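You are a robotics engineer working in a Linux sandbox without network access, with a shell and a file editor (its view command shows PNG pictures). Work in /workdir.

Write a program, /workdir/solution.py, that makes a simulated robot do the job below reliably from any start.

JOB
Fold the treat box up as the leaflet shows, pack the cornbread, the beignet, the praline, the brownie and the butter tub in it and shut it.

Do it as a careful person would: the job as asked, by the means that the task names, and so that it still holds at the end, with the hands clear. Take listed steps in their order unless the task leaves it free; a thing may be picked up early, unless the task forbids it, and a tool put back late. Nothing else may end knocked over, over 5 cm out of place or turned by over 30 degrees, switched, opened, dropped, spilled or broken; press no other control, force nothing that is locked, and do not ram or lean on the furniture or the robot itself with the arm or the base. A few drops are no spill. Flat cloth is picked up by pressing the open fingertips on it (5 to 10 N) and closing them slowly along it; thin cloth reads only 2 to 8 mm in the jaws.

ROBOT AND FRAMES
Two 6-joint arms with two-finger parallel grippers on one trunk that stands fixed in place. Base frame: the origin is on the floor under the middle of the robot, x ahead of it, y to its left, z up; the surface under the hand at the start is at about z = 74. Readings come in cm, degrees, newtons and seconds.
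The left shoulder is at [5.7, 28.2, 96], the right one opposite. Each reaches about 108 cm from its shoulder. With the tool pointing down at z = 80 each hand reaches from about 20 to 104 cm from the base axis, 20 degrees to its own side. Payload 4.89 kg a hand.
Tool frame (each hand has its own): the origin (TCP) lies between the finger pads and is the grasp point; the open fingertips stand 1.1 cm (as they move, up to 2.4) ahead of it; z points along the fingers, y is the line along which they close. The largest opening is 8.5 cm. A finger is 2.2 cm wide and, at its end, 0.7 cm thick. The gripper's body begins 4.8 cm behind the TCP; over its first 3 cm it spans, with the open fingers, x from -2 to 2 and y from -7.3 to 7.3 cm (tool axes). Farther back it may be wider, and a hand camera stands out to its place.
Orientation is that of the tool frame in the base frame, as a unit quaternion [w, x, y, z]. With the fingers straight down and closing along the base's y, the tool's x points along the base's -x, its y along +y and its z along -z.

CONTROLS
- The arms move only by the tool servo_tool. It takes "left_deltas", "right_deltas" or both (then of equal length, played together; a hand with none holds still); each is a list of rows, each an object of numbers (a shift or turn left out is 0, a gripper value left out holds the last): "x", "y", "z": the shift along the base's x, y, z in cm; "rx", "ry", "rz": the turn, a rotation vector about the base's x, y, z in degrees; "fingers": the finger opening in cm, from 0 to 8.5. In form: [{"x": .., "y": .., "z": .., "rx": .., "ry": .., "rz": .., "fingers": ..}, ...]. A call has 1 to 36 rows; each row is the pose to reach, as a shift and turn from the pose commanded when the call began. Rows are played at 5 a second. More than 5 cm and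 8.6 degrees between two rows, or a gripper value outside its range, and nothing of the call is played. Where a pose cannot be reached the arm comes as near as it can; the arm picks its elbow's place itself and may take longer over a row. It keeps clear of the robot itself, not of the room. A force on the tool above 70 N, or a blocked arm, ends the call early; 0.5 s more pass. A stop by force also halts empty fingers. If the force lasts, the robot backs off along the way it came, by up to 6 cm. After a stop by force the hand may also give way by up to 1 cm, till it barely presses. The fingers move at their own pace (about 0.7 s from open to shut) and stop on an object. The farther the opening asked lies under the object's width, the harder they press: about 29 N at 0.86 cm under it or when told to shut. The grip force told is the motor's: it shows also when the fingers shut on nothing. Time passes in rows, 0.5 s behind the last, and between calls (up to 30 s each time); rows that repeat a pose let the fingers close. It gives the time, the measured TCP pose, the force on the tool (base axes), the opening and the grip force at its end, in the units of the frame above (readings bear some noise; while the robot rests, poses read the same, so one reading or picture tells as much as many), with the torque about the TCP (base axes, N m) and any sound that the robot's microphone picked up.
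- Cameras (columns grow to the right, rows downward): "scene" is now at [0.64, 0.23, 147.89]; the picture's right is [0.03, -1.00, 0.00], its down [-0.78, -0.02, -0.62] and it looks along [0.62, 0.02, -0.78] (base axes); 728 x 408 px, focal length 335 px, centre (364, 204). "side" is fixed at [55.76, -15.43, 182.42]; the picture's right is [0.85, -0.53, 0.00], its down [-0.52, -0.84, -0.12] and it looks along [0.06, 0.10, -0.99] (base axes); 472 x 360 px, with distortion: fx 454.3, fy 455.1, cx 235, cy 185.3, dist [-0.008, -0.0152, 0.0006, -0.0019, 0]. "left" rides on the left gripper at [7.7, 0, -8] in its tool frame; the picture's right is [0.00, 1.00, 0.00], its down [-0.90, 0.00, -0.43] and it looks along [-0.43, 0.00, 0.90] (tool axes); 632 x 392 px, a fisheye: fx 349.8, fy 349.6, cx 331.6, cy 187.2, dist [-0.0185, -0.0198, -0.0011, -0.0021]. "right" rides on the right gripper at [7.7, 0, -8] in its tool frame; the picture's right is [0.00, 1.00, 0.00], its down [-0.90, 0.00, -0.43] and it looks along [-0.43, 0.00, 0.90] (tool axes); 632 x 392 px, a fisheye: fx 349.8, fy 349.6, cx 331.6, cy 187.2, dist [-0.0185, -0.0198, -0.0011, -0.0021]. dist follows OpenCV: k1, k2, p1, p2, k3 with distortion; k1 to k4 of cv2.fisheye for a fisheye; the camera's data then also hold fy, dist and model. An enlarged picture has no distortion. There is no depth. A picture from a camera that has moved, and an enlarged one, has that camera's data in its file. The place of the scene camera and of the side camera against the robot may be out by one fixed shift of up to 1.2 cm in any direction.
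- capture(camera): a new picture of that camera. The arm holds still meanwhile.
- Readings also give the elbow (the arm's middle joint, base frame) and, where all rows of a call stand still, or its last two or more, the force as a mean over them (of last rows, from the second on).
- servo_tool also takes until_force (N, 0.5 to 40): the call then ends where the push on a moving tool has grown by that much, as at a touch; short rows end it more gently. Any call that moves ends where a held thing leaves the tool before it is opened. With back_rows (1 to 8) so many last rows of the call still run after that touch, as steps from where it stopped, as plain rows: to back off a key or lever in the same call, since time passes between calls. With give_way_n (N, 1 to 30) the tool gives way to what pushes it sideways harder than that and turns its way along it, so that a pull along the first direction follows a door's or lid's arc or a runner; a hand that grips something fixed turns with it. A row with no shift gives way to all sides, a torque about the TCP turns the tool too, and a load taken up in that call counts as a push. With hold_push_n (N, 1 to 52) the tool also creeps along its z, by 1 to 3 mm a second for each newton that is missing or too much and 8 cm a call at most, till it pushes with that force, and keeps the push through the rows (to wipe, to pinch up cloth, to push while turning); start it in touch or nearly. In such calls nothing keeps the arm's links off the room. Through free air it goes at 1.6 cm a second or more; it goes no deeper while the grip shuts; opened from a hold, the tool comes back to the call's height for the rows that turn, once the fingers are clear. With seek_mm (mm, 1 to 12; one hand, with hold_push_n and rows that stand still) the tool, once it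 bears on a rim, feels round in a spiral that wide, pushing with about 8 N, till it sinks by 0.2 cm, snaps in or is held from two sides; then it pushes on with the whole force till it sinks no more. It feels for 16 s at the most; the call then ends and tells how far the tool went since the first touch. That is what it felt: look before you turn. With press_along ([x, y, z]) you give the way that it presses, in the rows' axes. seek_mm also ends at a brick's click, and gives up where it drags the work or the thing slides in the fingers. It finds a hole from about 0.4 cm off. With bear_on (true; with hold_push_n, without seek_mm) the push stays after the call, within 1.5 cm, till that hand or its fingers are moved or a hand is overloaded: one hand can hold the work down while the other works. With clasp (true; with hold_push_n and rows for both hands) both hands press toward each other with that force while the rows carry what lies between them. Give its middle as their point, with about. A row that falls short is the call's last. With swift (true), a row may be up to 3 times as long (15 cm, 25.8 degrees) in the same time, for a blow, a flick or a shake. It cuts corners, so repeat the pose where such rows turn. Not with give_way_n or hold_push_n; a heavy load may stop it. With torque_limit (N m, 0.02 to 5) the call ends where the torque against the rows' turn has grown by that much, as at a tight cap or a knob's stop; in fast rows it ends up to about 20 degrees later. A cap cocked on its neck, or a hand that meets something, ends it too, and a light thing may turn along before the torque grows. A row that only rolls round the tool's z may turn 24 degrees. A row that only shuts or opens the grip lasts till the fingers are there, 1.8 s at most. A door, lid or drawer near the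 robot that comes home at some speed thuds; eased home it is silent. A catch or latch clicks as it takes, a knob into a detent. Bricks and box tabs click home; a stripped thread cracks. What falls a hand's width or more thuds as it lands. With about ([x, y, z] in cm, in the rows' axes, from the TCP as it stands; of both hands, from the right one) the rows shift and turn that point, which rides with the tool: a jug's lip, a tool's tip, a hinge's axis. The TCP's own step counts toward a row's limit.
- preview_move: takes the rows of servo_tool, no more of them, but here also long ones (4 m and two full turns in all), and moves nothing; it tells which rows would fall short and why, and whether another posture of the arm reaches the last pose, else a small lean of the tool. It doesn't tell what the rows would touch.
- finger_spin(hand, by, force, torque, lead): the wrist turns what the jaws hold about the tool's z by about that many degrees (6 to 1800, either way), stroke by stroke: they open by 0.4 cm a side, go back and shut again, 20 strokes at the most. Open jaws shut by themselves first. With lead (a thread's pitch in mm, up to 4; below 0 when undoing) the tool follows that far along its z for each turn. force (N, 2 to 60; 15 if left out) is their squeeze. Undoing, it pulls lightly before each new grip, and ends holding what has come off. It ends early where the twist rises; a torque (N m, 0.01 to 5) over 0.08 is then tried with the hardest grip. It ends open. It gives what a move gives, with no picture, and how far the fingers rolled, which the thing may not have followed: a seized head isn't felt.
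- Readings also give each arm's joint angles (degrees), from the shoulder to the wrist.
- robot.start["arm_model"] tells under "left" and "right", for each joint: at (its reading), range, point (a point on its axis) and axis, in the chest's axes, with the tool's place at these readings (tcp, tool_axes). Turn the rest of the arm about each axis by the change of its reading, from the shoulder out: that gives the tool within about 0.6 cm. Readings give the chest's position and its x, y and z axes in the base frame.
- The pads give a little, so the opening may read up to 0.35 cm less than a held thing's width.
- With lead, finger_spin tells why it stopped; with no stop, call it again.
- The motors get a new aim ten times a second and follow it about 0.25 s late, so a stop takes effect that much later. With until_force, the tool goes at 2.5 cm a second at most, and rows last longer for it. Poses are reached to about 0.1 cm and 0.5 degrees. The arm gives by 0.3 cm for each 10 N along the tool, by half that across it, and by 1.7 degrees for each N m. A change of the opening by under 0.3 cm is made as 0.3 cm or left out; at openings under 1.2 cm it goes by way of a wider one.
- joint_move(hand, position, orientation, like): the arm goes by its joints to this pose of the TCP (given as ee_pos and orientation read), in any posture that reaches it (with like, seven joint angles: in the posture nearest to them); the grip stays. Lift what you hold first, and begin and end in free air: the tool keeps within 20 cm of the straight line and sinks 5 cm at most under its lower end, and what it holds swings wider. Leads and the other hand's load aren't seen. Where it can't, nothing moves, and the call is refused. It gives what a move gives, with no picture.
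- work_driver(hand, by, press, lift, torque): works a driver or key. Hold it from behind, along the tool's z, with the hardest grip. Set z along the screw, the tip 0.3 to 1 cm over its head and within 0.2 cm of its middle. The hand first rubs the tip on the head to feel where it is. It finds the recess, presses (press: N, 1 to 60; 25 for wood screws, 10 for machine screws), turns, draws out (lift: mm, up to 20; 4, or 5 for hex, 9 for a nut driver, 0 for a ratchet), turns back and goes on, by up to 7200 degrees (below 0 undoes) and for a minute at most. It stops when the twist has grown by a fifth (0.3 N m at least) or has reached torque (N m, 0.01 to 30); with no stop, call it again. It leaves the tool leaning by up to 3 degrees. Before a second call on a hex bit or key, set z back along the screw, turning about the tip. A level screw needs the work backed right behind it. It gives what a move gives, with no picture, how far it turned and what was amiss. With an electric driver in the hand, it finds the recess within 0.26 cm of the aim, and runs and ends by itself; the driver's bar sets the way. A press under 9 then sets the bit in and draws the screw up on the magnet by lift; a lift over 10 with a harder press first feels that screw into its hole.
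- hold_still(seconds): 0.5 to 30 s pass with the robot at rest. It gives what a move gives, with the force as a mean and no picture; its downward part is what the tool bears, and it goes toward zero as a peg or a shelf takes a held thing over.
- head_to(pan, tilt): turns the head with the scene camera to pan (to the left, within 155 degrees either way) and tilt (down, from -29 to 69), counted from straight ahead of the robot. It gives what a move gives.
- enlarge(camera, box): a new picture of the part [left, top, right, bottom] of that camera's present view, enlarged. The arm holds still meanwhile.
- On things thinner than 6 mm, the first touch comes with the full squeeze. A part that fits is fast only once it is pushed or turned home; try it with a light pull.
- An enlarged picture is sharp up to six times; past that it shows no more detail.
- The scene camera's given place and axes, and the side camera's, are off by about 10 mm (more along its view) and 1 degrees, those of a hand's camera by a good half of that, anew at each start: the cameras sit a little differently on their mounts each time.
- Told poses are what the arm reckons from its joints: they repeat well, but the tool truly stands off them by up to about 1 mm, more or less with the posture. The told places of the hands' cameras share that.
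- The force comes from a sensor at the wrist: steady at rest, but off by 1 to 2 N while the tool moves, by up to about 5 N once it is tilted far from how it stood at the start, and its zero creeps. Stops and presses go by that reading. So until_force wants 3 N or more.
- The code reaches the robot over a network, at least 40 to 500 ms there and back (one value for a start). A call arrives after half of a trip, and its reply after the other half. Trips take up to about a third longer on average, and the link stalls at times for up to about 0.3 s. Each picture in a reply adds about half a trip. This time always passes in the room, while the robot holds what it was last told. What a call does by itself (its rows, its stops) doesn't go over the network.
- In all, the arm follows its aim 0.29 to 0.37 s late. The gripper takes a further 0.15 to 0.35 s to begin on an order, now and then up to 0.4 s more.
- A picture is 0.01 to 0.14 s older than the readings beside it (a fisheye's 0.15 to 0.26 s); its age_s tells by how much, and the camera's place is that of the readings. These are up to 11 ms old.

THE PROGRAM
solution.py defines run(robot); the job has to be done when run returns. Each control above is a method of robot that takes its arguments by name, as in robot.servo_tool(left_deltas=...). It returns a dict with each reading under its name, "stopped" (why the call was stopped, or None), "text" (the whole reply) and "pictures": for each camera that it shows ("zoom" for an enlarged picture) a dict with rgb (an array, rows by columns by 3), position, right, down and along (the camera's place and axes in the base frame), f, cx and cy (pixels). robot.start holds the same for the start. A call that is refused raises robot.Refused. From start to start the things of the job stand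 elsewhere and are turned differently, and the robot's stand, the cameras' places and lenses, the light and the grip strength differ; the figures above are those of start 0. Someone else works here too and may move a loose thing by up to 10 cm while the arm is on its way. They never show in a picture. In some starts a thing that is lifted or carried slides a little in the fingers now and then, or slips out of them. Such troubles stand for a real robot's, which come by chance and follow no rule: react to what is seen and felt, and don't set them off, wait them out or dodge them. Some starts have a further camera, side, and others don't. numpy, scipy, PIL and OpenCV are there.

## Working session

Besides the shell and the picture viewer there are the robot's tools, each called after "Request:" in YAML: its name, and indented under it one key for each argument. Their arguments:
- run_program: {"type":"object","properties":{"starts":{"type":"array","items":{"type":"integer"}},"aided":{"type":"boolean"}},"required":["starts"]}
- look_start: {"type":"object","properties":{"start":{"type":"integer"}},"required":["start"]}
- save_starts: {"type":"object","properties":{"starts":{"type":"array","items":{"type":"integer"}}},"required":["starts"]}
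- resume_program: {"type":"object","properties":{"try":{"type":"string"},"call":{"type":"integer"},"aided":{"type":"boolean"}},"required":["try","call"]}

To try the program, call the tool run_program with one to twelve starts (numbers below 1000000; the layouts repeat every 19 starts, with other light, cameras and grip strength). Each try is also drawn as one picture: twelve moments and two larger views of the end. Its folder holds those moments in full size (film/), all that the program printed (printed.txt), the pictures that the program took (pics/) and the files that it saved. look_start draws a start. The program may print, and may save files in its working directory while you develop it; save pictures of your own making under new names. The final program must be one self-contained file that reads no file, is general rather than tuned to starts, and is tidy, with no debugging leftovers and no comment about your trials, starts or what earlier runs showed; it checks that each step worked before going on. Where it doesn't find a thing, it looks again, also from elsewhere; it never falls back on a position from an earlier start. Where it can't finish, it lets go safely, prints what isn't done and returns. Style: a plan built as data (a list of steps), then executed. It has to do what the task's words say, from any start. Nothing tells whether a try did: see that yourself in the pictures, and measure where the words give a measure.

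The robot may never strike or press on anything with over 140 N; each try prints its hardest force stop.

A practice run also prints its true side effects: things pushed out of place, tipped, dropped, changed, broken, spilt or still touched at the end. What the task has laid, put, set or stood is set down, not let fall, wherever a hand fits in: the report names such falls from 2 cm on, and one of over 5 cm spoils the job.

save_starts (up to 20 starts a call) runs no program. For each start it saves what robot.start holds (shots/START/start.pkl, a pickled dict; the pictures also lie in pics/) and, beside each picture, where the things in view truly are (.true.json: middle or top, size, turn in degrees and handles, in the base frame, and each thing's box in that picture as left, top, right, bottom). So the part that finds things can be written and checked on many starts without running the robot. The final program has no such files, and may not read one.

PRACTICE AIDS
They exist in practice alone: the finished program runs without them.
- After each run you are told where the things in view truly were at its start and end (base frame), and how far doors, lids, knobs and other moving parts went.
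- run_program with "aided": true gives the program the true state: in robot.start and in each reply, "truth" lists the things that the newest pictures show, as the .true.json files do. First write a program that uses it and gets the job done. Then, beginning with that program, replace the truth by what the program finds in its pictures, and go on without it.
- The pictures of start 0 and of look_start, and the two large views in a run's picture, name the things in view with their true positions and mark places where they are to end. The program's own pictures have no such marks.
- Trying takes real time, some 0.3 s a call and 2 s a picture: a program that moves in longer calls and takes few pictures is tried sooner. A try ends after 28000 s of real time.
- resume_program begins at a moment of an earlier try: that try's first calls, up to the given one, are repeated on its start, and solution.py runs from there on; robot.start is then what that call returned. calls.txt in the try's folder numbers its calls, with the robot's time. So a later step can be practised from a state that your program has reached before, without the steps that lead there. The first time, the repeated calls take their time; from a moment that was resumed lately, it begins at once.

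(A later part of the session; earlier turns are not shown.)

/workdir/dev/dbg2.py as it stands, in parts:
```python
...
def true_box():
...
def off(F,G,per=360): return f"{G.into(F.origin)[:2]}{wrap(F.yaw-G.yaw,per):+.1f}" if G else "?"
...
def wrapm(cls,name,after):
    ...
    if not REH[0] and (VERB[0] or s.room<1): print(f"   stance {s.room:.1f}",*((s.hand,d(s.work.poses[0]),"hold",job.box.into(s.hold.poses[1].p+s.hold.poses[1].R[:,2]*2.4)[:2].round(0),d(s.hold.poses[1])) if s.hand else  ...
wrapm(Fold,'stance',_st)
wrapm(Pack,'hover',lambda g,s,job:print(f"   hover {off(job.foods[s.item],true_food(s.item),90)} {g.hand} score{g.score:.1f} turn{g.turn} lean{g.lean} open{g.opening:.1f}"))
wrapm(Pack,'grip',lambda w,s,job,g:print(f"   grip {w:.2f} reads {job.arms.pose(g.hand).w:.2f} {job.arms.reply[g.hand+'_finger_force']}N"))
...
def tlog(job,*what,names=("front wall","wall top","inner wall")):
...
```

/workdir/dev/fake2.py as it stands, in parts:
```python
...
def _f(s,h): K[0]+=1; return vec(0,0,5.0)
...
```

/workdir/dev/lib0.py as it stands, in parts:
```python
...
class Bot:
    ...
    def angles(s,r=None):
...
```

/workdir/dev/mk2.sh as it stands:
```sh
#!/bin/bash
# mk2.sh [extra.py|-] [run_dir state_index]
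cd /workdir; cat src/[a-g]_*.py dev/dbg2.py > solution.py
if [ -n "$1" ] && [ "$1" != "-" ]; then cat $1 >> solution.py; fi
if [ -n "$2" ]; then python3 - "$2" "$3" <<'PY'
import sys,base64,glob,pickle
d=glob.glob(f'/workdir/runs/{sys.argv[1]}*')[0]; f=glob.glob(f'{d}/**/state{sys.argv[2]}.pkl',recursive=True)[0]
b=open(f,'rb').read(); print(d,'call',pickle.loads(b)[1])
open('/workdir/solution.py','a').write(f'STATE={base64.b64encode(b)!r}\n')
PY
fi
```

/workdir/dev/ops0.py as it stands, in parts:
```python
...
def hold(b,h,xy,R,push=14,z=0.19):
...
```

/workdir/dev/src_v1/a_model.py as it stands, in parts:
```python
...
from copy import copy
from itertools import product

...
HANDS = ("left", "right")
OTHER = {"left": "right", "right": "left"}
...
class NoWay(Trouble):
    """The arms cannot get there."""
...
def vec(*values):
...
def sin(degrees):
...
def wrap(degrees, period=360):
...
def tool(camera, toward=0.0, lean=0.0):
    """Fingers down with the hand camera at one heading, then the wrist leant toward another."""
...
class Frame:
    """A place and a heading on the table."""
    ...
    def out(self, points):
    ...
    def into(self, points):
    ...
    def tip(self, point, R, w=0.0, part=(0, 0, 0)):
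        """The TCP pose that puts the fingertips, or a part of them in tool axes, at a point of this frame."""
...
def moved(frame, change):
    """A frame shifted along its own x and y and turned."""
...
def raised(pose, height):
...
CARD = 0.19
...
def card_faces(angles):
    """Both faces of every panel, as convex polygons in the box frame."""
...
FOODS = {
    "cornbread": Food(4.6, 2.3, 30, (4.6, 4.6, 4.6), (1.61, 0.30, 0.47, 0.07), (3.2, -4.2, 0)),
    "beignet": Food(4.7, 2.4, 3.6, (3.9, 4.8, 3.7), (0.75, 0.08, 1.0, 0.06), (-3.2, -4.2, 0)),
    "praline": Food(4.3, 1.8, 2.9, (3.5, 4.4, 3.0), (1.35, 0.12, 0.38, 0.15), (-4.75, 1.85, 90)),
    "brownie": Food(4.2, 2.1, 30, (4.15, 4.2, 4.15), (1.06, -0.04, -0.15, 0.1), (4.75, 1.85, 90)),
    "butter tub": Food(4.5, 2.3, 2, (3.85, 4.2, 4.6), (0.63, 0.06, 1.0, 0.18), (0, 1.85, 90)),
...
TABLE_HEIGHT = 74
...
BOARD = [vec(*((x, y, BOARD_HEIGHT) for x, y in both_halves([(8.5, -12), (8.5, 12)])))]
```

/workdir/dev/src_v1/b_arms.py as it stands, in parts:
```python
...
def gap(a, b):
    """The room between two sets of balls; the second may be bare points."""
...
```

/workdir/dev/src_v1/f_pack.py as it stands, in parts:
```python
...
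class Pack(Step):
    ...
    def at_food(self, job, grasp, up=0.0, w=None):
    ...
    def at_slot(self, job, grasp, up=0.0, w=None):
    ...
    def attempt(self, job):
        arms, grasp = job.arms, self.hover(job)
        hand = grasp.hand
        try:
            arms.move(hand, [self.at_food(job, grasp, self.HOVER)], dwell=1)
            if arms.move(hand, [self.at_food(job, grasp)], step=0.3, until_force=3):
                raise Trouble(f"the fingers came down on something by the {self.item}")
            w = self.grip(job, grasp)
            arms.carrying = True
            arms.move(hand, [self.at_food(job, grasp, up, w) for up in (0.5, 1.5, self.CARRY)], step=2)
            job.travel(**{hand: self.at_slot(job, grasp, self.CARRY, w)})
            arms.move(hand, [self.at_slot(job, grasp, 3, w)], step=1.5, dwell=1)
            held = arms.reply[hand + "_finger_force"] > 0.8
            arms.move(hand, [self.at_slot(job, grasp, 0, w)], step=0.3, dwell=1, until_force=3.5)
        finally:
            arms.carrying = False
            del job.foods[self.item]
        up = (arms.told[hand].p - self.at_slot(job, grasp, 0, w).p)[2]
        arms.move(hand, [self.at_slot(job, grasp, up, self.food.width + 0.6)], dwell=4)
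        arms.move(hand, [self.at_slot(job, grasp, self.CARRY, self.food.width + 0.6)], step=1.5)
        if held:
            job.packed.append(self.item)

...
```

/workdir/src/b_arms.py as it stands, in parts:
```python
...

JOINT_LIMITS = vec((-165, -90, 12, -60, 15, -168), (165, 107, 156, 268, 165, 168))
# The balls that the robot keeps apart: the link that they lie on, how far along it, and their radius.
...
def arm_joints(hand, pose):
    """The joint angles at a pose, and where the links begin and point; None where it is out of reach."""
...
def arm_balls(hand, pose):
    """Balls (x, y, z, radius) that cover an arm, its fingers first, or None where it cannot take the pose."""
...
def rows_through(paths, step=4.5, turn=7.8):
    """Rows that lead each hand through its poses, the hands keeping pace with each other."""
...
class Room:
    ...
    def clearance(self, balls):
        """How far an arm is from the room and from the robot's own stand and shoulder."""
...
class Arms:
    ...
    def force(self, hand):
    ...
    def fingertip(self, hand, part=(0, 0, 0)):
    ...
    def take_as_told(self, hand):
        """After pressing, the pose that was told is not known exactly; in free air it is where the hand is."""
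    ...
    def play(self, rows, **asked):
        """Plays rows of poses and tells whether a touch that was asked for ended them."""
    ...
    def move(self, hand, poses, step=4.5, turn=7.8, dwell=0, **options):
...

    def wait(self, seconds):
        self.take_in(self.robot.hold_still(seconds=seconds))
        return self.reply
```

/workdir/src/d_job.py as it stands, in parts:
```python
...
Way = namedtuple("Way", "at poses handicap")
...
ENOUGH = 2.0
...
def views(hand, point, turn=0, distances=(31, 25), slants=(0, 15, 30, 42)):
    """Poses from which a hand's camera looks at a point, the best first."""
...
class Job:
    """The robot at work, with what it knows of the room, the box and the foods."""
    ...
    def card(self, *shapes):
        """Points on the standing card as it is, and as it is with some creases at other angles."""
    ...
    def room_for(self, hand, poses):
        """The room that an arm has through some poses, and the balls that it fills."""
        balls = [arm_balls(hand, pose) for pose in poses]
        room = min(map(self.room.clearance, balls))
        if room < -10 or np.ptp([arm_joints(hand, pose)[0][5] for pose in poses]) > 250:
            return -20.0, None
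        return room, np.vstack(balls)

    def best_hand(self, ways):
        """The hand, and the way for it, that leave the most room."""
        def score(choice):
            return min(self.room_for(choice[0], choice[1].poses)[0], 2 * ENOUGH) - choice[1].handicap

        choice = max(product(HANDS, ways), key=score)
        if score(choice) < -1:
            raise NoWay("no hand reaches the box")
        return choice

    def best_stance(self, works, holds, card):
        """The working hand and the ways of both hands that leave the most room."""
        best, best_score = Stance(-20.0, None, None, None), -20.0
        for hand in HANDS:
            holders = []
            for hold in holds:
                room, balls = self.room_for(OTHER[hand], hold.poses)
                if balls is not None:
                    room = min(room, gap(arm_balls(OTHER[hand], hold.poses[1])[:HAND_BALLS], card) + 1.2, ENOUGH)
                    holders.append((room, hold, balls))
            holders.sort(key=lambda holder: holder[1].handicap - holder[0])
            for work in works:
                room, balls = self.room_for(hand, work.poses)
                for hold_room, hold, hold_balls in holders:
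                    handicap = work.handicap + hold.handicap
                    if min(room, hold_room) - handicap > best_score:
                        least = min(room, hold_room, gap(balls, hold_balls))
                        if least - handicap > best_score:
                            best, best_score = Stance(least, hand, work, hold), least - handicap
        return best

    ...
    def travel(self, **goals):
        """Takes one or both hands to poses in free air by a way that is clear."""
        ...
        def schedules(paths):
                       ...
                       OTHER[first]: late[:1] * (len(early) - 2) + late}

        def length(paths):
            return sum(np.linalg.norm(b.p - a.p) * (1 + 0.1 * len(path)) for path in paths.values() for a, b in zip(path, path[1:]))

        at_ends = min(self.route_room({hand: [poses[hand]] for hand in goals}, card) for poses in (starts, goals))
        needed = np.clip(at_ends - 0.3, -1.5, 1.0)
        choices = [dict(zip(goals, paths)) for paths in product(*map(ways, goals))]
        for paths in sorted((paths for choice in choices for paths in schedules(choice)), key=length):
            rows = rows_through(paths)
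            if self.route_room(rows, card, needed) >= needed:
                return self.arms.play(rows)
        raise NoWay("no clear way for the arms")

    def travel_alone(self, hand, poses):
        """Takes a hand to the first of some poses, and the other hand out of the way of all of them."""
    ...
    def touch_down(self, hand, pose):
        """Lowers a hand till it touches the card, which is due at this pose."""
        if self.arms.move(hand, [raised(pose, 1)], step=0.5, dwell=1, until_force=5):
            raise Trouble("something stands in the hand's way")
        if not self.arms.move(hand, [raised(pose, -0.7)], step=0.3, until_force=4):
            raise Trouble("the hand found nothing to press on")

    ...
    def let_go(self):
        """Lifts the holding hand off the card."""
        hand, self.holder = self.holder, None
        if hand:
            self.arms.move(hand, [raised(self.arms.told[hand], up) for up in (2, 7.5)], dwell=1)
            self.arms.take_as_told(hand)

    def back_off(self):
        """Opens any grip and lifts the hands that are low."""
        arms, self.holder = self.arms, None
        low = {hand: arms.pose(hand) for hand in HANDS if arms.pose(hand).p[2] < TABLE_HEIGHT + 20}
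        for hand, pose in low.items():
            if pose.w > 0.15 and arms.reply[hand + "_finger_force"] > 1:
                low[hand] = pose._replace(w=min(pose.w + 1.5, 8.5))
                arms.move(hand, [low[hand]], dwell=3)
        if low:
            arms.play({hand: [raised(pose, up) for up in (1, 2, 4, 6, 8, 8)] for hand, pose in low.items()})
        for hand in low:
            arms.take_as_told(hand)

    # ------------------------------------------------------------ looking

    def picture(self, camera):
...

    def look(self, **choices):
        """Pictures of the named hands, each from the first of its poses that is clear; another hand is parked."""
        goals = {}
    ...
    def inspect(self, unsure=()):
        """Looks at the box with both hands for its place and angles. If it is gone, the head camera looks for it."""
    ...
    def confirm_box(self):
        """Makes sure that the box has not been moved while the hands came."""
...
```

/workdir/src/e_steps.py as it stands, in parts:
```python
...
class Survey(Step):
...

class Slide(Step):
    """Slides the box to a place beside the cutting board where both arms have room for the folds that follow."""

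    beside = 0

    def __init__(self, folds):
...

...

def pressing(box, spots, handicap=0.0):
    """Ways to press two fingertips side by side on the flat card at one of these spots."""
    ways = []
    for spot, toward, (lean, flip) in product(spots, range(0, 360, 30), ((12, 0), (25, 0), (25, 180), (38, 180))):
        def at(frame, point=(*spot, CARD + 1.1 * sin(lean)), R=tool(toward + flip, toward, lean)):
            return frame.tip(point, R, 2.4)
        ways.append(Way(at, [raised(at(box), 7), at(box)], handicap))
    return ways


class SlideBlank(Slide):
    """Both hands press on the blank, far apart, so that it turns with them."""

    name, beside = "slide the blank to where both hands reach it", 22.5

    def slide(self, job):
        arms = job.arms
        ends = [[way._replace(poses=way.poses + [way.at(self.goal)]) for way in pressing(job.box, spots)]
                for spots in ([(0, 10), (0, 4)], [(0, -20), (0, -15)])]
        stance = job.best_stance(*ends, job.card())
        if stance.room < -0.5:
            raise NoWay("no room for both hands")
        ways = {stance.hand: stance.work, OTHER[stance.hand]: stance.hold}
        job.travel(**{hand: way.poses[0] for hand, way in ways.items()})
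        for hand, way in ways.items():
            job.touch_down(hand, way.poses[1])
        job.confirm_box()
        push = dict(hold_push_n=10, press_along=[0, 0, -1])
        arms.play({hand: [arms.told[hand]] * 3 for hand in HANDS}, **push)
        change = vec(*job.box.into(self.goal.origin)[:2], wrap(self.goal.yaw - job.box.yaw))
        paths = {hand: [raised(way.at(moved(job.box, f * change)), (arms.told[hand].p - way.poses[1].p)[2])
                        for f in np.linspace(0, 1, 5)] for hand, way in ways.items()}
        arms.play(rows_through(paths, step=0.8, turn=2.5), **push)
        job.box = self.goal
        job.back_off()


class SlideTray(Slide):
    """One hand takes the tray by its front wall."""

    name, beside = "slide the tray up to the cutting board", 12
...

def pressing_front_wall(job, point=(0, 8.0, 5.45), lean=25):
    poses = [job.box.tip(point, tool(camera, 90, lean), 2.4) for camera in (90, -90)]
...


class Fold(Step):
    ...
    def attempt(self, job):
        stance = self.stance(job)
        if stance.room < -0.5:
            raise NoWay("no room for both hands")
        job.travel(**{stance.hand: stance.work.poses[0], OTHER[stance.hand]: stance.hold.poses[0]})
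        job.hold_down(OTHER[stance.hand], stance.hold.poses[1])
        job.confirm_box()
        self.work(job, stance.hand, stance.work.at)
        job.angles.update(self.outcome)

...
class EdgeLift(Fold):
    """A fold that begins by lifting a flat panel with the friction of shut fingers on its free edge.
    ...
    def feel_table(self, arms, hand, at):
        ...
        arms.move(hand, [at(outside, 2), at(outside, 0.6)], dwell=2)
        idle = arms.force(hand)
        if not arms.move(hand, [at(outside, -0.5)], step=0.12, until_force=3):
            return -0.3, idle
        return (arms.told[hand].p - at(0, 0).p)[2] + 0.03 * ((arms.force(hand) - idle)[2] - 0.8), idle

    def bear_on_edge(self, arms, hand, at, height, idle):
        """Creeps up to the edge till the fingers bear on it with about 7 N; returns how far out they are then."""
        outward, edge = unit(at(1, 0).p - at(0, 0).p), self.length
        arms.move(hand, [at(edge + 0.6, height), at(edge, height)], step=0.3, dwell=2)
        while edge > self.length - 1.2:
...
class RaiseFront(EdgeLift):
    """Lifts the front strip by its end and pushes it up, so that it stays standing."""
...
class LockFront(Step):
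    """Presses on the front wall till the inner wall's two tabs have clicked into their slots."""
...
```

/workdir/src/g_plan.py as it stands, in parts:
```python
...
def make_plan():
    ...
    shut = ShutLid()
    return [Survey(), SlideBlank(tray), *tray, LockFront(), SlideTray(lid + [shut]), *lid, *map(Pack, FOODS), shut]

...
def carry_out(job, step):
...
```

```bash
cd /workdir; python3 - <<'E'
p='src/b_arms.py'; s=open(p).read()
s=s.replace("JOINT_LIMITS = vec((-165, -90, 12, -60, 15, -168), (165, 107, 156, 268, 165, 168))","JOINT_LIMITS = vec((-165, -90, 10, -60, 15, -170), (165, 107, 158, 268, 165, 170))")
open(p,'w').write(s)
p='src/d_job.py'; s=open(p).read()
old=s[s.index("        if room < -10 or np.ptp("):s.index("    def best_hand")]
new='''        if room < -10:
            return -20.0, None
        joints = np.array([arm_joints(hand, pose)[0] for pose in poses])
        if np.ptp(joints[:, 5]) > 250:
            return -20.0, None
        return min(room, 0.5 + np.abs(joints[:, None] - JOINT_LIMITS).min() / 3), np.vstack(balls)

'''
s=s.replace(old,new)
old=s[s.index("    def back_off(self):"):s.index("    # ------------------------------------------------------------ looking")]
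new='''    def lift_hands(self, hands):
        self.arms.play({hand: [raised(self.arms.told[hand], up) for up in (1, 2, 4, 6, 8, 8)] for hand in hands})
        for hand in hands:
            self.arms.take_as_told(hand)

    def back_off(self):
        """Opens any grip and takes the hands off the work, the holding one last, or else both together."""
        arms = self.arms
        low = [hand for hand in HANDS if arms.pose(hand).p[2] < TABLE_HEIGHT + 20]
        try:
            for hand in low:
                pose = arms.told[hand]
                if hand != self.holder:
                    if arms.pose(hand).w > 0.15 and arms.reply[hand + "_finger_force"] > 1:
                        pose = pose._replace(w=min(arms.pose(hand).w + 1.5, 8.5))
                        arms.move(hand, [pose], dwell=3)
                    arms.move(hand, [pose._replace(p=pose.p - 8 * pose.R[:, 2])], step=2, dwell=1)
                    arms.take_as_told(hand)
            self.let_go()
        except Trouble:
            self.holder = None
            self.lift_hands(low)

'''
s=s.replace(old,new)
s=s.replace('''            self.arms.move(hand, [raised(self.arms.told[hand], up) for up in (2, 7.5)], dwell=1)
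            self.arms.take_as_told(hand)

    def lift_hands''','''            self.lift_hands([hand])

    def lift_hands''')
open(p,'w').write(s)

p='src/e_steps.py'; s=open(p).read()
old=s[s.index("class Slide(Step):"):s.index("def pressing_front_wall")]
new='''def pressing(box, spots, handicap=0.0):
    """Ways to press two fingertips side by side on the flat card at one of these spots."""
    ways = []
    for spot, toward, (lean, flip) in product(spots, range(0, 360, 30), ((12, 0), (25, 0), (25, 180), (38, 180))):
        def at(frame, point=(*spot, CARD + 1.1 * sin(lean)), R=tool(toward + flip, toward, lean)):
            return frame.tip(point, R, 2.4)
        ways.append(Way(at, [raised(at(box), 7), at(box)], handicap))
    return ways


def gripping_front_wall(*frames):
    ways = []
    for lean, camera in product((0, 15, -15), (0, 180)):
        def at(frame, z=2.6, w=2.6, R=tool(camera, 180, lean)):
            return frame.tip((0, 7.22, z), R, w)
        ways.append(Way(at, [at(frame, z) for frame in frames for z in (9.6, 2.6)], abs(lean) / 40))
    return ways


class Slide(Step):
    """Slides the box to a place beside the cutting board where both arms have room for the folds that follow."""

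    def __init__(self, name, folds):
        self.name, self.folds, self.goal = name, folds, None

    def places(self, job):
        """Places where the box is on the table and clear of the board, the leaflet and the wall; the likeliest first."""
        table, corners = job.room.table, np.vstack(card_faces(job.angles))
        edge = min(table.into(job.board.out(BOARD[0]))[:, 1].min(), -18.5)
        choices = product(np.arange(11, 22, 1.5), range(-40, 41, 10), (4, 9))
        for depth, yaw, spare in sorted(choices, key=lambda c: 3 * abs(c[0] - 17.5) + abs(c[1]) + 3 * c[2]):
            inward, along, _ = Frame((depth, 0, 0), yaw).out(corners).T
            if inward.max() < 38 and inward[:4].min() > 1:
                yield moved(table, (depth, edge - along.max() - spare, yaw))

    def best_place(self, job):
        trial, trials = copy(job), []
        for fold in self.folds:
            trials.append((fold, trial.angles))
            trial.angles = {**trial.angles, **fold.outcome}
        best, best_room = job.box, -20.0
        for tried, trial.box in enumerate(self.places(job)):
            room = ENOUGH
            for index, (fold, trial.angles) in enumerate(trials):
                room = min(room, fold.stance(trial).room)
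                if room <= best_room:
                    trials.insert(0, trials.pop(index))
                    break
            else:
                best, best_room = trial.box, room
            if best_room > 1.3 - 0.008 * tried:
                break
        return best

    def is_there(self, job):
        return np.linalg.norm(job.box.origin - self.goal.origin) < 1.2 and abs(wrap(job.box.yaw - self.goal.yaw)) < 3.5

    def attempt(self, job):
        self.goal = self.goal or self.best_place(job)
        if not self.is_there(job):
            (self.carry_by_wall if job.angles.get("wall top", 0) > 60 else self.drag)(job)

    def drag(self, job):
        """Both hands press on the card, far apart, so that it turns with them."""
        arms, front = job.arms, [(0, 10), (0, 4)] if job.angles.get("front wall", 0) < 10 else [(0, 0)]
        ends = [[way._replace(poses=way.poses + [way.at(self.goal)]) for way in pressing(job.box, spots)]
                for spots in ([(0, -20), (0, -15)], front)]
        stance = job.best_stance(*ends, job.card())
        if stance.room < -0.5:
            raise NoWay("no room for both hands")
        ways = {stance.hand: stance.work, OTHER[stance.hand]: stance.hold}
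        job.travel(**{hand: way.poses[0] for hand, way in ways.items()})
        job.confirm_box()
        for hand, way in ways.items():
            job.touch_down(hand, way.poses[1])
        push = dict(hold_push_n=10, press_along=[0, 0, -1])
        arms.play({hand: [arms.told[hand]] * 3 for hand in HANDS}, **push)
        change = vec(*job.box.into(self.goal.origin)[:2], wrap(self.goal.yaw - job.box.yaw))
        paths = {hand: [raised(way.at(moved(job.box, f * change)), (arms.told[hand].p - way.poses[1].p)[2])
                        for f in np.linspace(0, 1, 5)] for hand, way in ways.items()}
        arms.play(rows_through(paths, step=0.8, turn=2.5), **push)
        job.box = self.goal
        job.lift_hands(HANDS)

    def carry_by_wall(self, job):
        hand, way = job.best_hand(gripping_front_wall(job.box, self.goal))
        job.travel_alone(hand, way.poses)
        job.confirm_box()
        job.arms.move(hand, [way.at(job.box), way.at(job.box, w=0.0)], step=2, dwell=4)
        job.arms.move(hand, [way.at(self.goal, w=0.0)], step=1.2, turn=3, dwell=1)
        job.box = self.goal
        job.arms.move(hand, [way.at(job.box)], dwell=4)
        job.arms.move(hand, [way.at(job.box, 9.6)], step=2)

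    def review(self, job):
        job.inspect()
        return bool(self.goal) and self.is_there(job)


'''
s=s.replace(old,new)
s=s.replace('''        stance = self.stance(job)
        if stance.room < -0.5:
            raise NoWay("no room for both hands")
        job.travel(**{stance.hand''','''        stance = self.stance(job)
        if stance.room < 0.2:
            carry_out(job, Slide("make room", [self]))
            stance = self.stance(job)
        if stance.room < -0.5:
            raise NoWay("no room for both hands")
        job.travel(**{stance.hand''')
open(p,'w').write(s)
p='src/g_plan.py'; s=open(p).read()
s=s.replace('''    return [Survey(), SlideBlank(tray), *tray, LockFront(), SlideTray(lid + [shut]), *lid, *map(Pack, FOODS), shut]''','''    return [Survey(), Slide("slide the blank to where both hands reach it", tray), *tray, LockFront(),
            Slide("slide the tray up to the cutting board", lid + [shut]), *lid, *map(Pack, FOODS), shut]''')
open(p,'w').write(s)
p='dev/dbg2.py'; s=open(p).read()
s=s.replace("wrapm(Fold,'stance',_st)","wrapm(Fold,'stance',_st)\nwrapm(Slide,'review',lambda r,s,job:r or print('   off goal',s.goal and off(job.box,s.goal)))")
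open(p,'w').write(s)
E
dev/mk2.sh; export OMP_NUM_THREADS=1; time python3 dev/fake2.py "range(19)" | sed 's/ | 21:hover[^|]*//' | cut -c1-400
```

```text
L0 cpu28 calls306 1:goal [ 14. -41.27] 0 | 11:goal [ 12.5 -33.85] -40 | 12:stance 0.9 right cam180 lean13@-180 hold [ -2. -17.] cam90 lean25@90| 22:ALL DONE t790
L1 cpu24 calls305 1:goal [ 17. -44.02] 0 | 11:goal [ 21.5 -34.19] -10| 22:ALL DONE t787
L2 cpu62 calls305 1:goal [ 18.5 -41.27] 0 | 6:stance 1.0 left cam-80 lean0@-180 hold [ 3. -2.] cam180 lean38@-0 | 11:goal [ 12.5 -33.37] 30 | 12:stance 0.7 left cam-180 lean13@-180 hold [ -2. -23.] cam-120 lean25@-120| 22:ALL DONE t793
L3 cpu35 calls307 1:goal [ 17. -41.27] 0 | 11:goal [ 12.5 -32.56] 20 | 13:stance 1.0 left cam180 lean13@-0 hold [ 2. -23.] cam180 lean38@-0| 22:ALL DONE t821
L4 cpu30 calls306 1:goal [ 17. -41.27] 0 | 11:goal [ 12.5 -32.56] 20| 22:ALL DONE t798
L5 cpu9 calls306 1:goal [ 17. -41.87] 0 | 11:goal [ 17. -30.66] 0| 22:ALL DONE t798
L6 cpu18 calls305 1:goal [ 17. -41.27] 0 | 11:goal [ 20. -31.44] -10| 22:ALL DONE t780
L7 cpu26 calls306 1:goal [ 17. -41.27] 0 | 11:goal [ 18.5 -31.44] -10 | 13:stance 1.0 left cam180 lean13@-0 hold [ 2. -17.] cam-150 lean38@30| 22:ALL DONE t788
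L8 cpu11 calls306 1:goal [ 17. -41.27] 0 | 11:goal [ 17. -30.05] 0| 22:ALL DONE t806
L9 cpu12 calls305 1:goal [ 17. -41.27] 0 | 11:goal [ 17. -30.05] 0| 22:ALL DONE t802
L10 cpu37 calls305 1:goal [ 18.5 -43.1] 0 | 11:goal [ 12.5 -35.2] 30 | 12:stance 0.7 left cam-180 lean13@-180 hold [ -2. -23.] cam-120 lean25@-120| 22:ALL DONE t788
L11 cpu33 calls306 1:goal [ 17. -42.64] 0 | 11:goal [ 14. -33.93] 20 | 12:stance 0.9 left cam-180 lean13@-180 hold [ -2. -23.] cam-120 lean25@-120| 22:ALL DONE t815
L12 cpu34 calls308 1:goal [ 18.5 -43.53] 0 | 11:goal [ 14. -34.82] 20 | 12:stance 0.9 left cam180 lean13@-180 hold [ -2. -23.] cam-120 lean25@-120 | 13:stance 1.0 left cam180 lean13@-0 hold [ 2. -17.] cam150 lean38@-30| 22:ALL DONE t824
L13 cpu8 calls32 1:goal [ 17. -41.27] 0 | 1:no clear way for the arms | 1:no clear way for the arms | 1:no clear way for the arms | 1:no clear way for the arms | 1:GAVE UP
L14 cpu12 calls307 1:goal [ 17. -42.9] 0 | 11:goal [ 17. -31.68] 0| 22:ALL DONE t808
L15 cpu36 calls305 1:goal [ 17. -41.27] 0 | 11:goal [ 12.5 -32.56] 20 | 13:stance 1.0 left cam180 lean13@-0 hold [ 2. -23.] cam180 lean38@-0| 22:ALL DONE t818
L16 cpu36 calls306 1:goal [ 17. -41.89] 0 | 11:goal [ 14. -33.18] 20 | 12:stance 0.9 left cam-180 lean13@-180 hold [ -2. -23.] cam-120 lean25@-120| 22:ALL DONE t801
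L17 cpu12 calls307 1:goal [ 17. -41.27] 0 | 11:goal [ 17. -30.05] 0| 22:ALL DONE t814
L18 cpu27 calls305 1:goal [ 17. -44.54] 0 | 11:goal [ 21.5 -34.71] -10| 22:ALL DONE t777
real	4m16.253s
user	8m2.913s
sys	0m1.126s
```

```bash
cd /workdir; cat > /tmp/x.py <<'E'
_t=Job.travel
def travel(job,**g):
    try: return _t(job,**g)
    except NoWay:
        for h in g:
            for P in (job.arms.told[h],g[h]): print(h,P.p.round(0),arm_joints(h,P)[0].round(0),round(job.room.clearance(arm_balls(h,P)),1),round(gap(arm_balls(h,P)[:14],job.card()),1))
            rows=rows_through({h:[job.arms.told[h],g[h]]})[h]
            print([round(job.room.clearance(arm_balls(h,P))) for P in rows]); print([arm_joints(h,P)[0][5].round() for P in rows])
        raise
Job.travel=travel
ATTEMPTS=1
E
dev/mk2.sh /tmp/x.py; OMP_NUM_THREADS=1 python3 dev/fake2.py "[13]" | tr '|' '\n' | sed 's/np.float64//g' | cut -c1-300
```

```text
L13 cpu6 calls32 1:goal [ 17. -41.27] 0 
 1:left [ 42. -45. 85.] [ 68. 72. 30. 118. 125. -117.] 9.5 61.4 
 1:left [ 46. -19. 95.] [47. 45. 53. 83. 92. -9.] 9.5 70.2 
 1:[10, 10, 10, 10, 10, 10, 10, 10, 10, 10, 10, 10, 10, 10, 10, 10, 10] 
 1:[(-110.0), (-103.0), (-96.0), (-90.0), (-83.0), (-76.0), (-70.0), (-64.0), (-57.0), (-51.0), (-45.0), (-39.0), (-33.0), (-27.0), (-21.0), (-15.0), (-9.0)] 
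 1:right [ 44. -20. 85.] [ 17. 26. 102. 91. 98. -11.] 7.2 58.7 
 1:right [ 48. -38. 89.] [-11. 8. 118. 111. 94. -15.] 9.5 64.9 
 1:[10, 10, 10, 10, 10] 
 1:[(-11.0), (-11.0), (-12.0), (-14.0), (-15.0)] 
 1:no clear way for the arms 
 1:GAVE UP
```

```bash
cd /workdir; python3 - <<'E'
p='src/d_job.py'; s=open(p).read()
s=s.replace('''                    handicap = work.handicap + hold.handicap
''','''                    crossed = (work.poses[1].p - hold.poses[1].p)[1] * (1 if hand == "right" else -1)
                    handicap = work.handicap + hold.handicap + max(crossed, 0) / 15
''')
s=s.replace('''        def length(paths):''','''        def detours():
            dice = np.random.default_rng(0)
            for _ in range(300):
                paths = {}
                for hand, b in goals.items():
                    a = starts[hand]
                    vias = [end._replace(p=vec(*(end.p[:2] + dice.normal(0, 14, 2)), dice.uniform(92, 120))) for end in (a, b)]
                    paths[hand] = [a, raised(a, dice.uniform(0, 8)), *vias, raised(b, dice.uniform(0, 8)), b]
                yield from schedules(paths)

        def length(paths):''')
s=s.replace("for paths in sorted((paths for choice in choices for paths in schedules(choice)), key=length):","for paths in chain(sorted((paths for choice in choices for paths in schedules(choice)), key=length), detours()):")
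open(p,'w').write(s)
p='src/a_model.py'; s=open(p).read()
s=s.replace("from itertools import product","from itertools import chain, product"); open(p,'w').write(s)
E
cat > /tmp/x.py <<'E'
def _bs(self,works,holds,card,_o=Job.best_stance):
    return _o(self,works,holds,card)
E
dev/mk2.sh; OMP_NUM_THREADS=1 python3 dev/fake2.py "[13,2,3,0]" | cut -c1-400
cat > dev/x3.py <<'E'
_b=EdgeLift.bear_on_edge; _f=EdgeLift.feel_table; J=[0]
def bear(s,arms,hand,at,height,idle):
    r=_b(s,arms,hand,at,height,idle); tlog(J[0],'bear',r and round(s.length-r,2),'tip',true_box().into(arms.fingertip(hand))); return r
def feel(s,arms,hand,at):
    r=_f(s,arms,hand,at); tlog(J[0],'feel',round(r[0],2),'idle',r[1]@J[0].box.R,'tip',true_box().into(arms.fingertip(hand))); return r
EdgeLift.bear_on_edge=bear; EdgeLift.feel_table=feel
_w=RaiseFront.work
def work(s,job,hand,at):
    J[0]=job; _w(s,job,hand,at)
RaiseFront.work=work
ATTEMPTS=2; VERB[0]=1
def edit_plan(p): return p[:9]
E
dev/mk2.sh dev/x3.py 055_start12 8
```

```text
L13 cpu16 calls305 1:goal [ 17. -41.27] 0 | 11:goal [ 18.5 -31.44] -10 | 21:hover ? left score0.9 turn105 lean0 open6.3 | 22:ALL DONE t795
L2 cpu67 calls305 1:goal [ 18.5 -41.27] 0 | 6:stance 1.0 left cam-80 lean0@-180 hold [ 3. -2.] cam180 lean38@-0 | 11:goal [ 12.5 -33.37] 30 | 12:stance 0.7 left cam-180 lean13@-180 hold [ -2. -23.] cam-120 lean25@-120 | 21:hover ? left score0.9 turn315 lean0 open6.3 | 22:ALL DONE t793
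L3 cpu35 calls307 1:goal [ 17. -41.27] 0 | 11:goal [ 12.5 -32.56] 20 | 13:stance 1.0 left cam180 lean13@-0 hold [ 2. -23.] cam180 lean38@-0 | 21:hover ? right score0.9 turn315 lean0 open6.3 | 22:ALL DONE t821
L0 cpu28 calls307 1:goal [ 14. -41.27] 0 | 11:goal [ 12.5 -33.85] -40 | 12:stance 0.9 right cam180 lean13@-180 hold [ -2. -17.] cam90 lean25@90 | 21:hover ? left score0.9 turn60 lean0 open6.3 | 22:ALL DONE t791
/workdir/runs/055_start12 call 213
```

Request:
resume_program:
  try: "055_start12"
  call: 213
  aided: true

```text
start 12: the program ran to its end; ended at 561 s after 46 calls; force stops 0; side effects: none; picture: runs/058_start12/film.png
truly, at the start (base frame, cm): treat box middle [38.8, -23.6, 74.1], turned 176.0 degrees; cornbread middle [26.3, 21.7, 75.9], turned -84.0 degrees; treat box inside top [38.8, -23.7, 74.2], turned 176.0 degrees; beignet middle [26.9, 5.7, 76.0], turned -85.0 degrees; praline middle [34.6, 18.0, 75.7], turned -68.0 degrees; brownie middle [26.6, 13.7, 75.8], turned -94.0 degrees; butter tub middle [34.9, 10.0, 75.9], turned -88.0 degrees; treat box left side middle [50.1, -24.3, 74.1], turned to -0.0 degrees (shut 90.0, open 0.0); treat box left front ear middle [50.7, -14.1, 74.1], turned to -0.0 degrees (shut 90.0, open 0.0); box leaflet middle [51.8, 21.3, 87.3], turned -92.0 degrees; treat box left back ear middle [49.5, -34.4, 74.1], turned to 0.0 degrees (shut 90.0, open 0.0); door lever middle [67.2, 66.1, 102.1], turned to -0.0 degrees (shut 0.0, open 40.0); treat box front wall middle [39.4, -13.4, 74.1], turned to -0.0 degrees (shut 90.0, open 0.0); treat box left lid wing middle [47.9, -44.5, 74.1], turned to 0.0 degrees (shut 90.0, open 0.0); treat box wall top middle [39.6, -10.5, 74.1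], turned to -0.0 degrees (shut 90.0, open 0.0); treat box back wall middle [38.2, -33.7, 74.1], turned to -0.0 degrees (shut 90.0, open 0.0)
truly, at the end (base frame, cm): treat box middle [34.2, -17.8, 74.1], turned 171.0 degrees; cornbread middle [26.3, 21.7, 75.9], turned -84.0 degrees; treat box inside top [34.2, -17.9, 74.2], turned 171.0 degrees; beignet middle [26.9, 5.7, 76.0], turned -85.0 degrees; praline middle [34.6, 18.0, 75.7], turned -68.0 degrees; brownie middle [26.6, 13.7, 75.8], turned -94.0 degrees; butter tub middle [34.9, 10.0, 75.9], turned -88.0 degrees; treat box left front ear middle [40.9, -11.6, 76.7], turned to 91.0 degrees (shut 90.0, open 0.0); treat box left side middle [42.6, -19.1, 76.8], turned to 91.4 degrees (shut 90.0, open 0.0); treat box right front ear middle [29.8, -9.9, 76.7], turned to 92.0 degrees (shut 90.0, open 0.0); treat box right back ear middle [27.5, -23.4, 76.7], turned to 102.7 degrees (shut 90.0, open 0.0); treat box left back ear middle [38.7, -25.8, 76.7], turned to 90.1 degrees (shut 90.0, open 0.0); treat box front wall middle [35.8, -7.8, 74.1], turned to -0.0 degrees (shut 90.0, open 0.0); treat box back wall middle [32.6, -27.9, 74.1], turned to 0.1 degrees (shut 90.0, open 0.0); treat box lid middle [31.1, -37.5, 74.1], turned to -0.1 degrees (shut 90.0, open 0.0); treat box right side middle [25.8, -16.5, 76.8], turned to 91.2 degrees (shut 90.0, open 0.0)
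truly, parts that move: treat box left side turns from 90 (shut) to 0 (open) degrees: -0 at the start, -0 to 159.5 on the way, 91.4 at the end; treat box left front ear turns from 90 (shut) to 0 (open) degrees: -0 at the start, -66.1 to 154.4 on the way, 91 at the end; treat box left back ear turns from 90 (shut) to 0 (open) degrees: 0 at the start, -66 to 152.8 on the way, 90.1 at the end; door lever turns from 0 (shut) to 40 (open) degrees: -0 at the start, -0 to -0 on the way, -0 at the end; treat box front wall turns from 90 (shut) to 0 (open) degrees: -0 at the start, -1 to 0.1 on the way, -0 at the end; treat box left lid wing turns from 90 (shut) to 0 (open) degrees: 0 at the start, 0 to 1.1 on the way, 1 at the end; treat box wall top turns from 90 (shut) to 0 (open) degrees: -0 at the start, -0 to 0.5 on the way, 0.2 at the end; treat box back wall turns from 90 (shut) to 0 (open) degrees: -0 at the start, -0.8 to 0.7 on the way, 0.1 at the end
8 fold up the front wall #213 t484
   stance 0.5 left cam90 lean13@-90 hold [ 0. -4.] cam-30 lean12@-30
     feel 0.45 idle [ 0.15 -0.28 -0.09] tip [-0.18 20.06  0.72] fw0.0 wt0.2 iw-0.1 [0.15 0.17]+0.1 lF[0.5 0.1 0. ] w0.00 rF[-2.1 -0.3 19.7] w2.48
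     bear None tip [-0.15 17.85  0.69] fw0.0 wt0.2 iw-0.1 [0.15 0.17]+0.1 lF[-0.4  0.2 -0.2] w0.00 rF[-1.8 -0.1 19.7] w2.44
   saw [-0.14 -0.16]-0.1 m1.00/771 fw2/0 wt-4 iw4 nbe88/103
   stance 0.5 left cam90 lean13@-90 hold [ 0. -4.] cam-30 lean12@-30
     feel 0.48 idle [ 0.11 -0.36 -0.23] tip [-0.21 19.98  0.72] fw0.0 wt0.2 iw-0.1 [0.14 0.16]+0.1 lF[-0.2 -0.   0.7] w0.00 rF[-3.9 -0.3 19.5] w2.48
     bear None tip [-0.18 17.77  0.72] fw0.0 wt0.2 iw-0.1 [0.14 0.16]+0.1 lF[-0.5  0.5 -0.2] w0.00 rF[-3.3 -0.6 19.3] w2.48
   saw [-0.1  -0.18]-0.1 m1.00/778 fw2/-0 wt-4 iw4 nbe88/103
GAVE UP
```

```bash
cd /workdir; python3 - <<'E'
p='src/b_arms.py'; s=open(p).read()
s=s.replace('''    def wait(self, seconds):''','''    def lower(self, hand, pose, step, force):
        """Lowers a hand toward a pose and tells whether it met something. The force is believed only at rest."""
        idle, height = self.force(hand)[2], np.inf
        while self.move(hand, [pose], step=step, dwell=1, until_force=force):
            self.wait(0.5)
            if self.force(hand)[2] - idle > 1.5 or height - self.pose(hand).p[2] < 0.06:
                return True
            height = self.pose(hand).p[2]
        return False

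    def wait(self, seconds):''')
open(p,'w').write(s)
p='src/d_job.py'; s=open(p).read()
s=s.replace("if self.arms.move(hand, [raised(pose, 1)], step=0.5, dwell=1, until_force=5):","if self.arms.lower(hand, raised(pose, 1), 0.5, 5):")
open(p,'w').write(s)
p='src/e_steps.py'; s=open(p).read()
old=s[s.index("        idle = arms.force(hand)\n        if not arms.move(hand, [at(outside, -0.5)]"):s.index("    def bear_on_edge")]
new='''        idle = arms.force(hand)
        for height in (0.05, -0.1, -0.25, -0.4):
            arms.move(hand, [at(outside, height)], step=0.15, dwell=3)
            push = (arms.force(hand) - idle)[2]
            if push > 2:
                return height + 0.03 * (push - 0.8), idle
        return -0.3, idle

'''
s=s.replace(old,new)
open(p,'w').write(s)
p='src/f_pack.py'; s=open(p).read()
s=s.replace("if arms.move(hand, [self.at_food(job, grasp)], step=0.3, until_force=3):","if arms.lower(hand, self.at_food(job, grasp), 0.3, 3.5):")
s=s.replace("arms.move(hand, [self.at_slot(job, grasp, 0, w)], step=0.3, dwell=1, until_force=3.5)","arms.lower(hand, self.at_slot(job, grasp, 0, w), 0.3, 4)")
open(p,'w').write(s)
E
cat > dev/x4.py <<'E'
class Over(Step):
    name="over"
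    def attempt(s,job): job.look(left=views("left",job.box.out((0,-1,0)),0,(26,22)))
    def review(s,job): return True
ATTEMPTS=3
def edit_plan(p): return p[:2]+p[17:22]+[Over()]
E
dev/mk2.sh dev/x4.py
```

```text
(no output)
```

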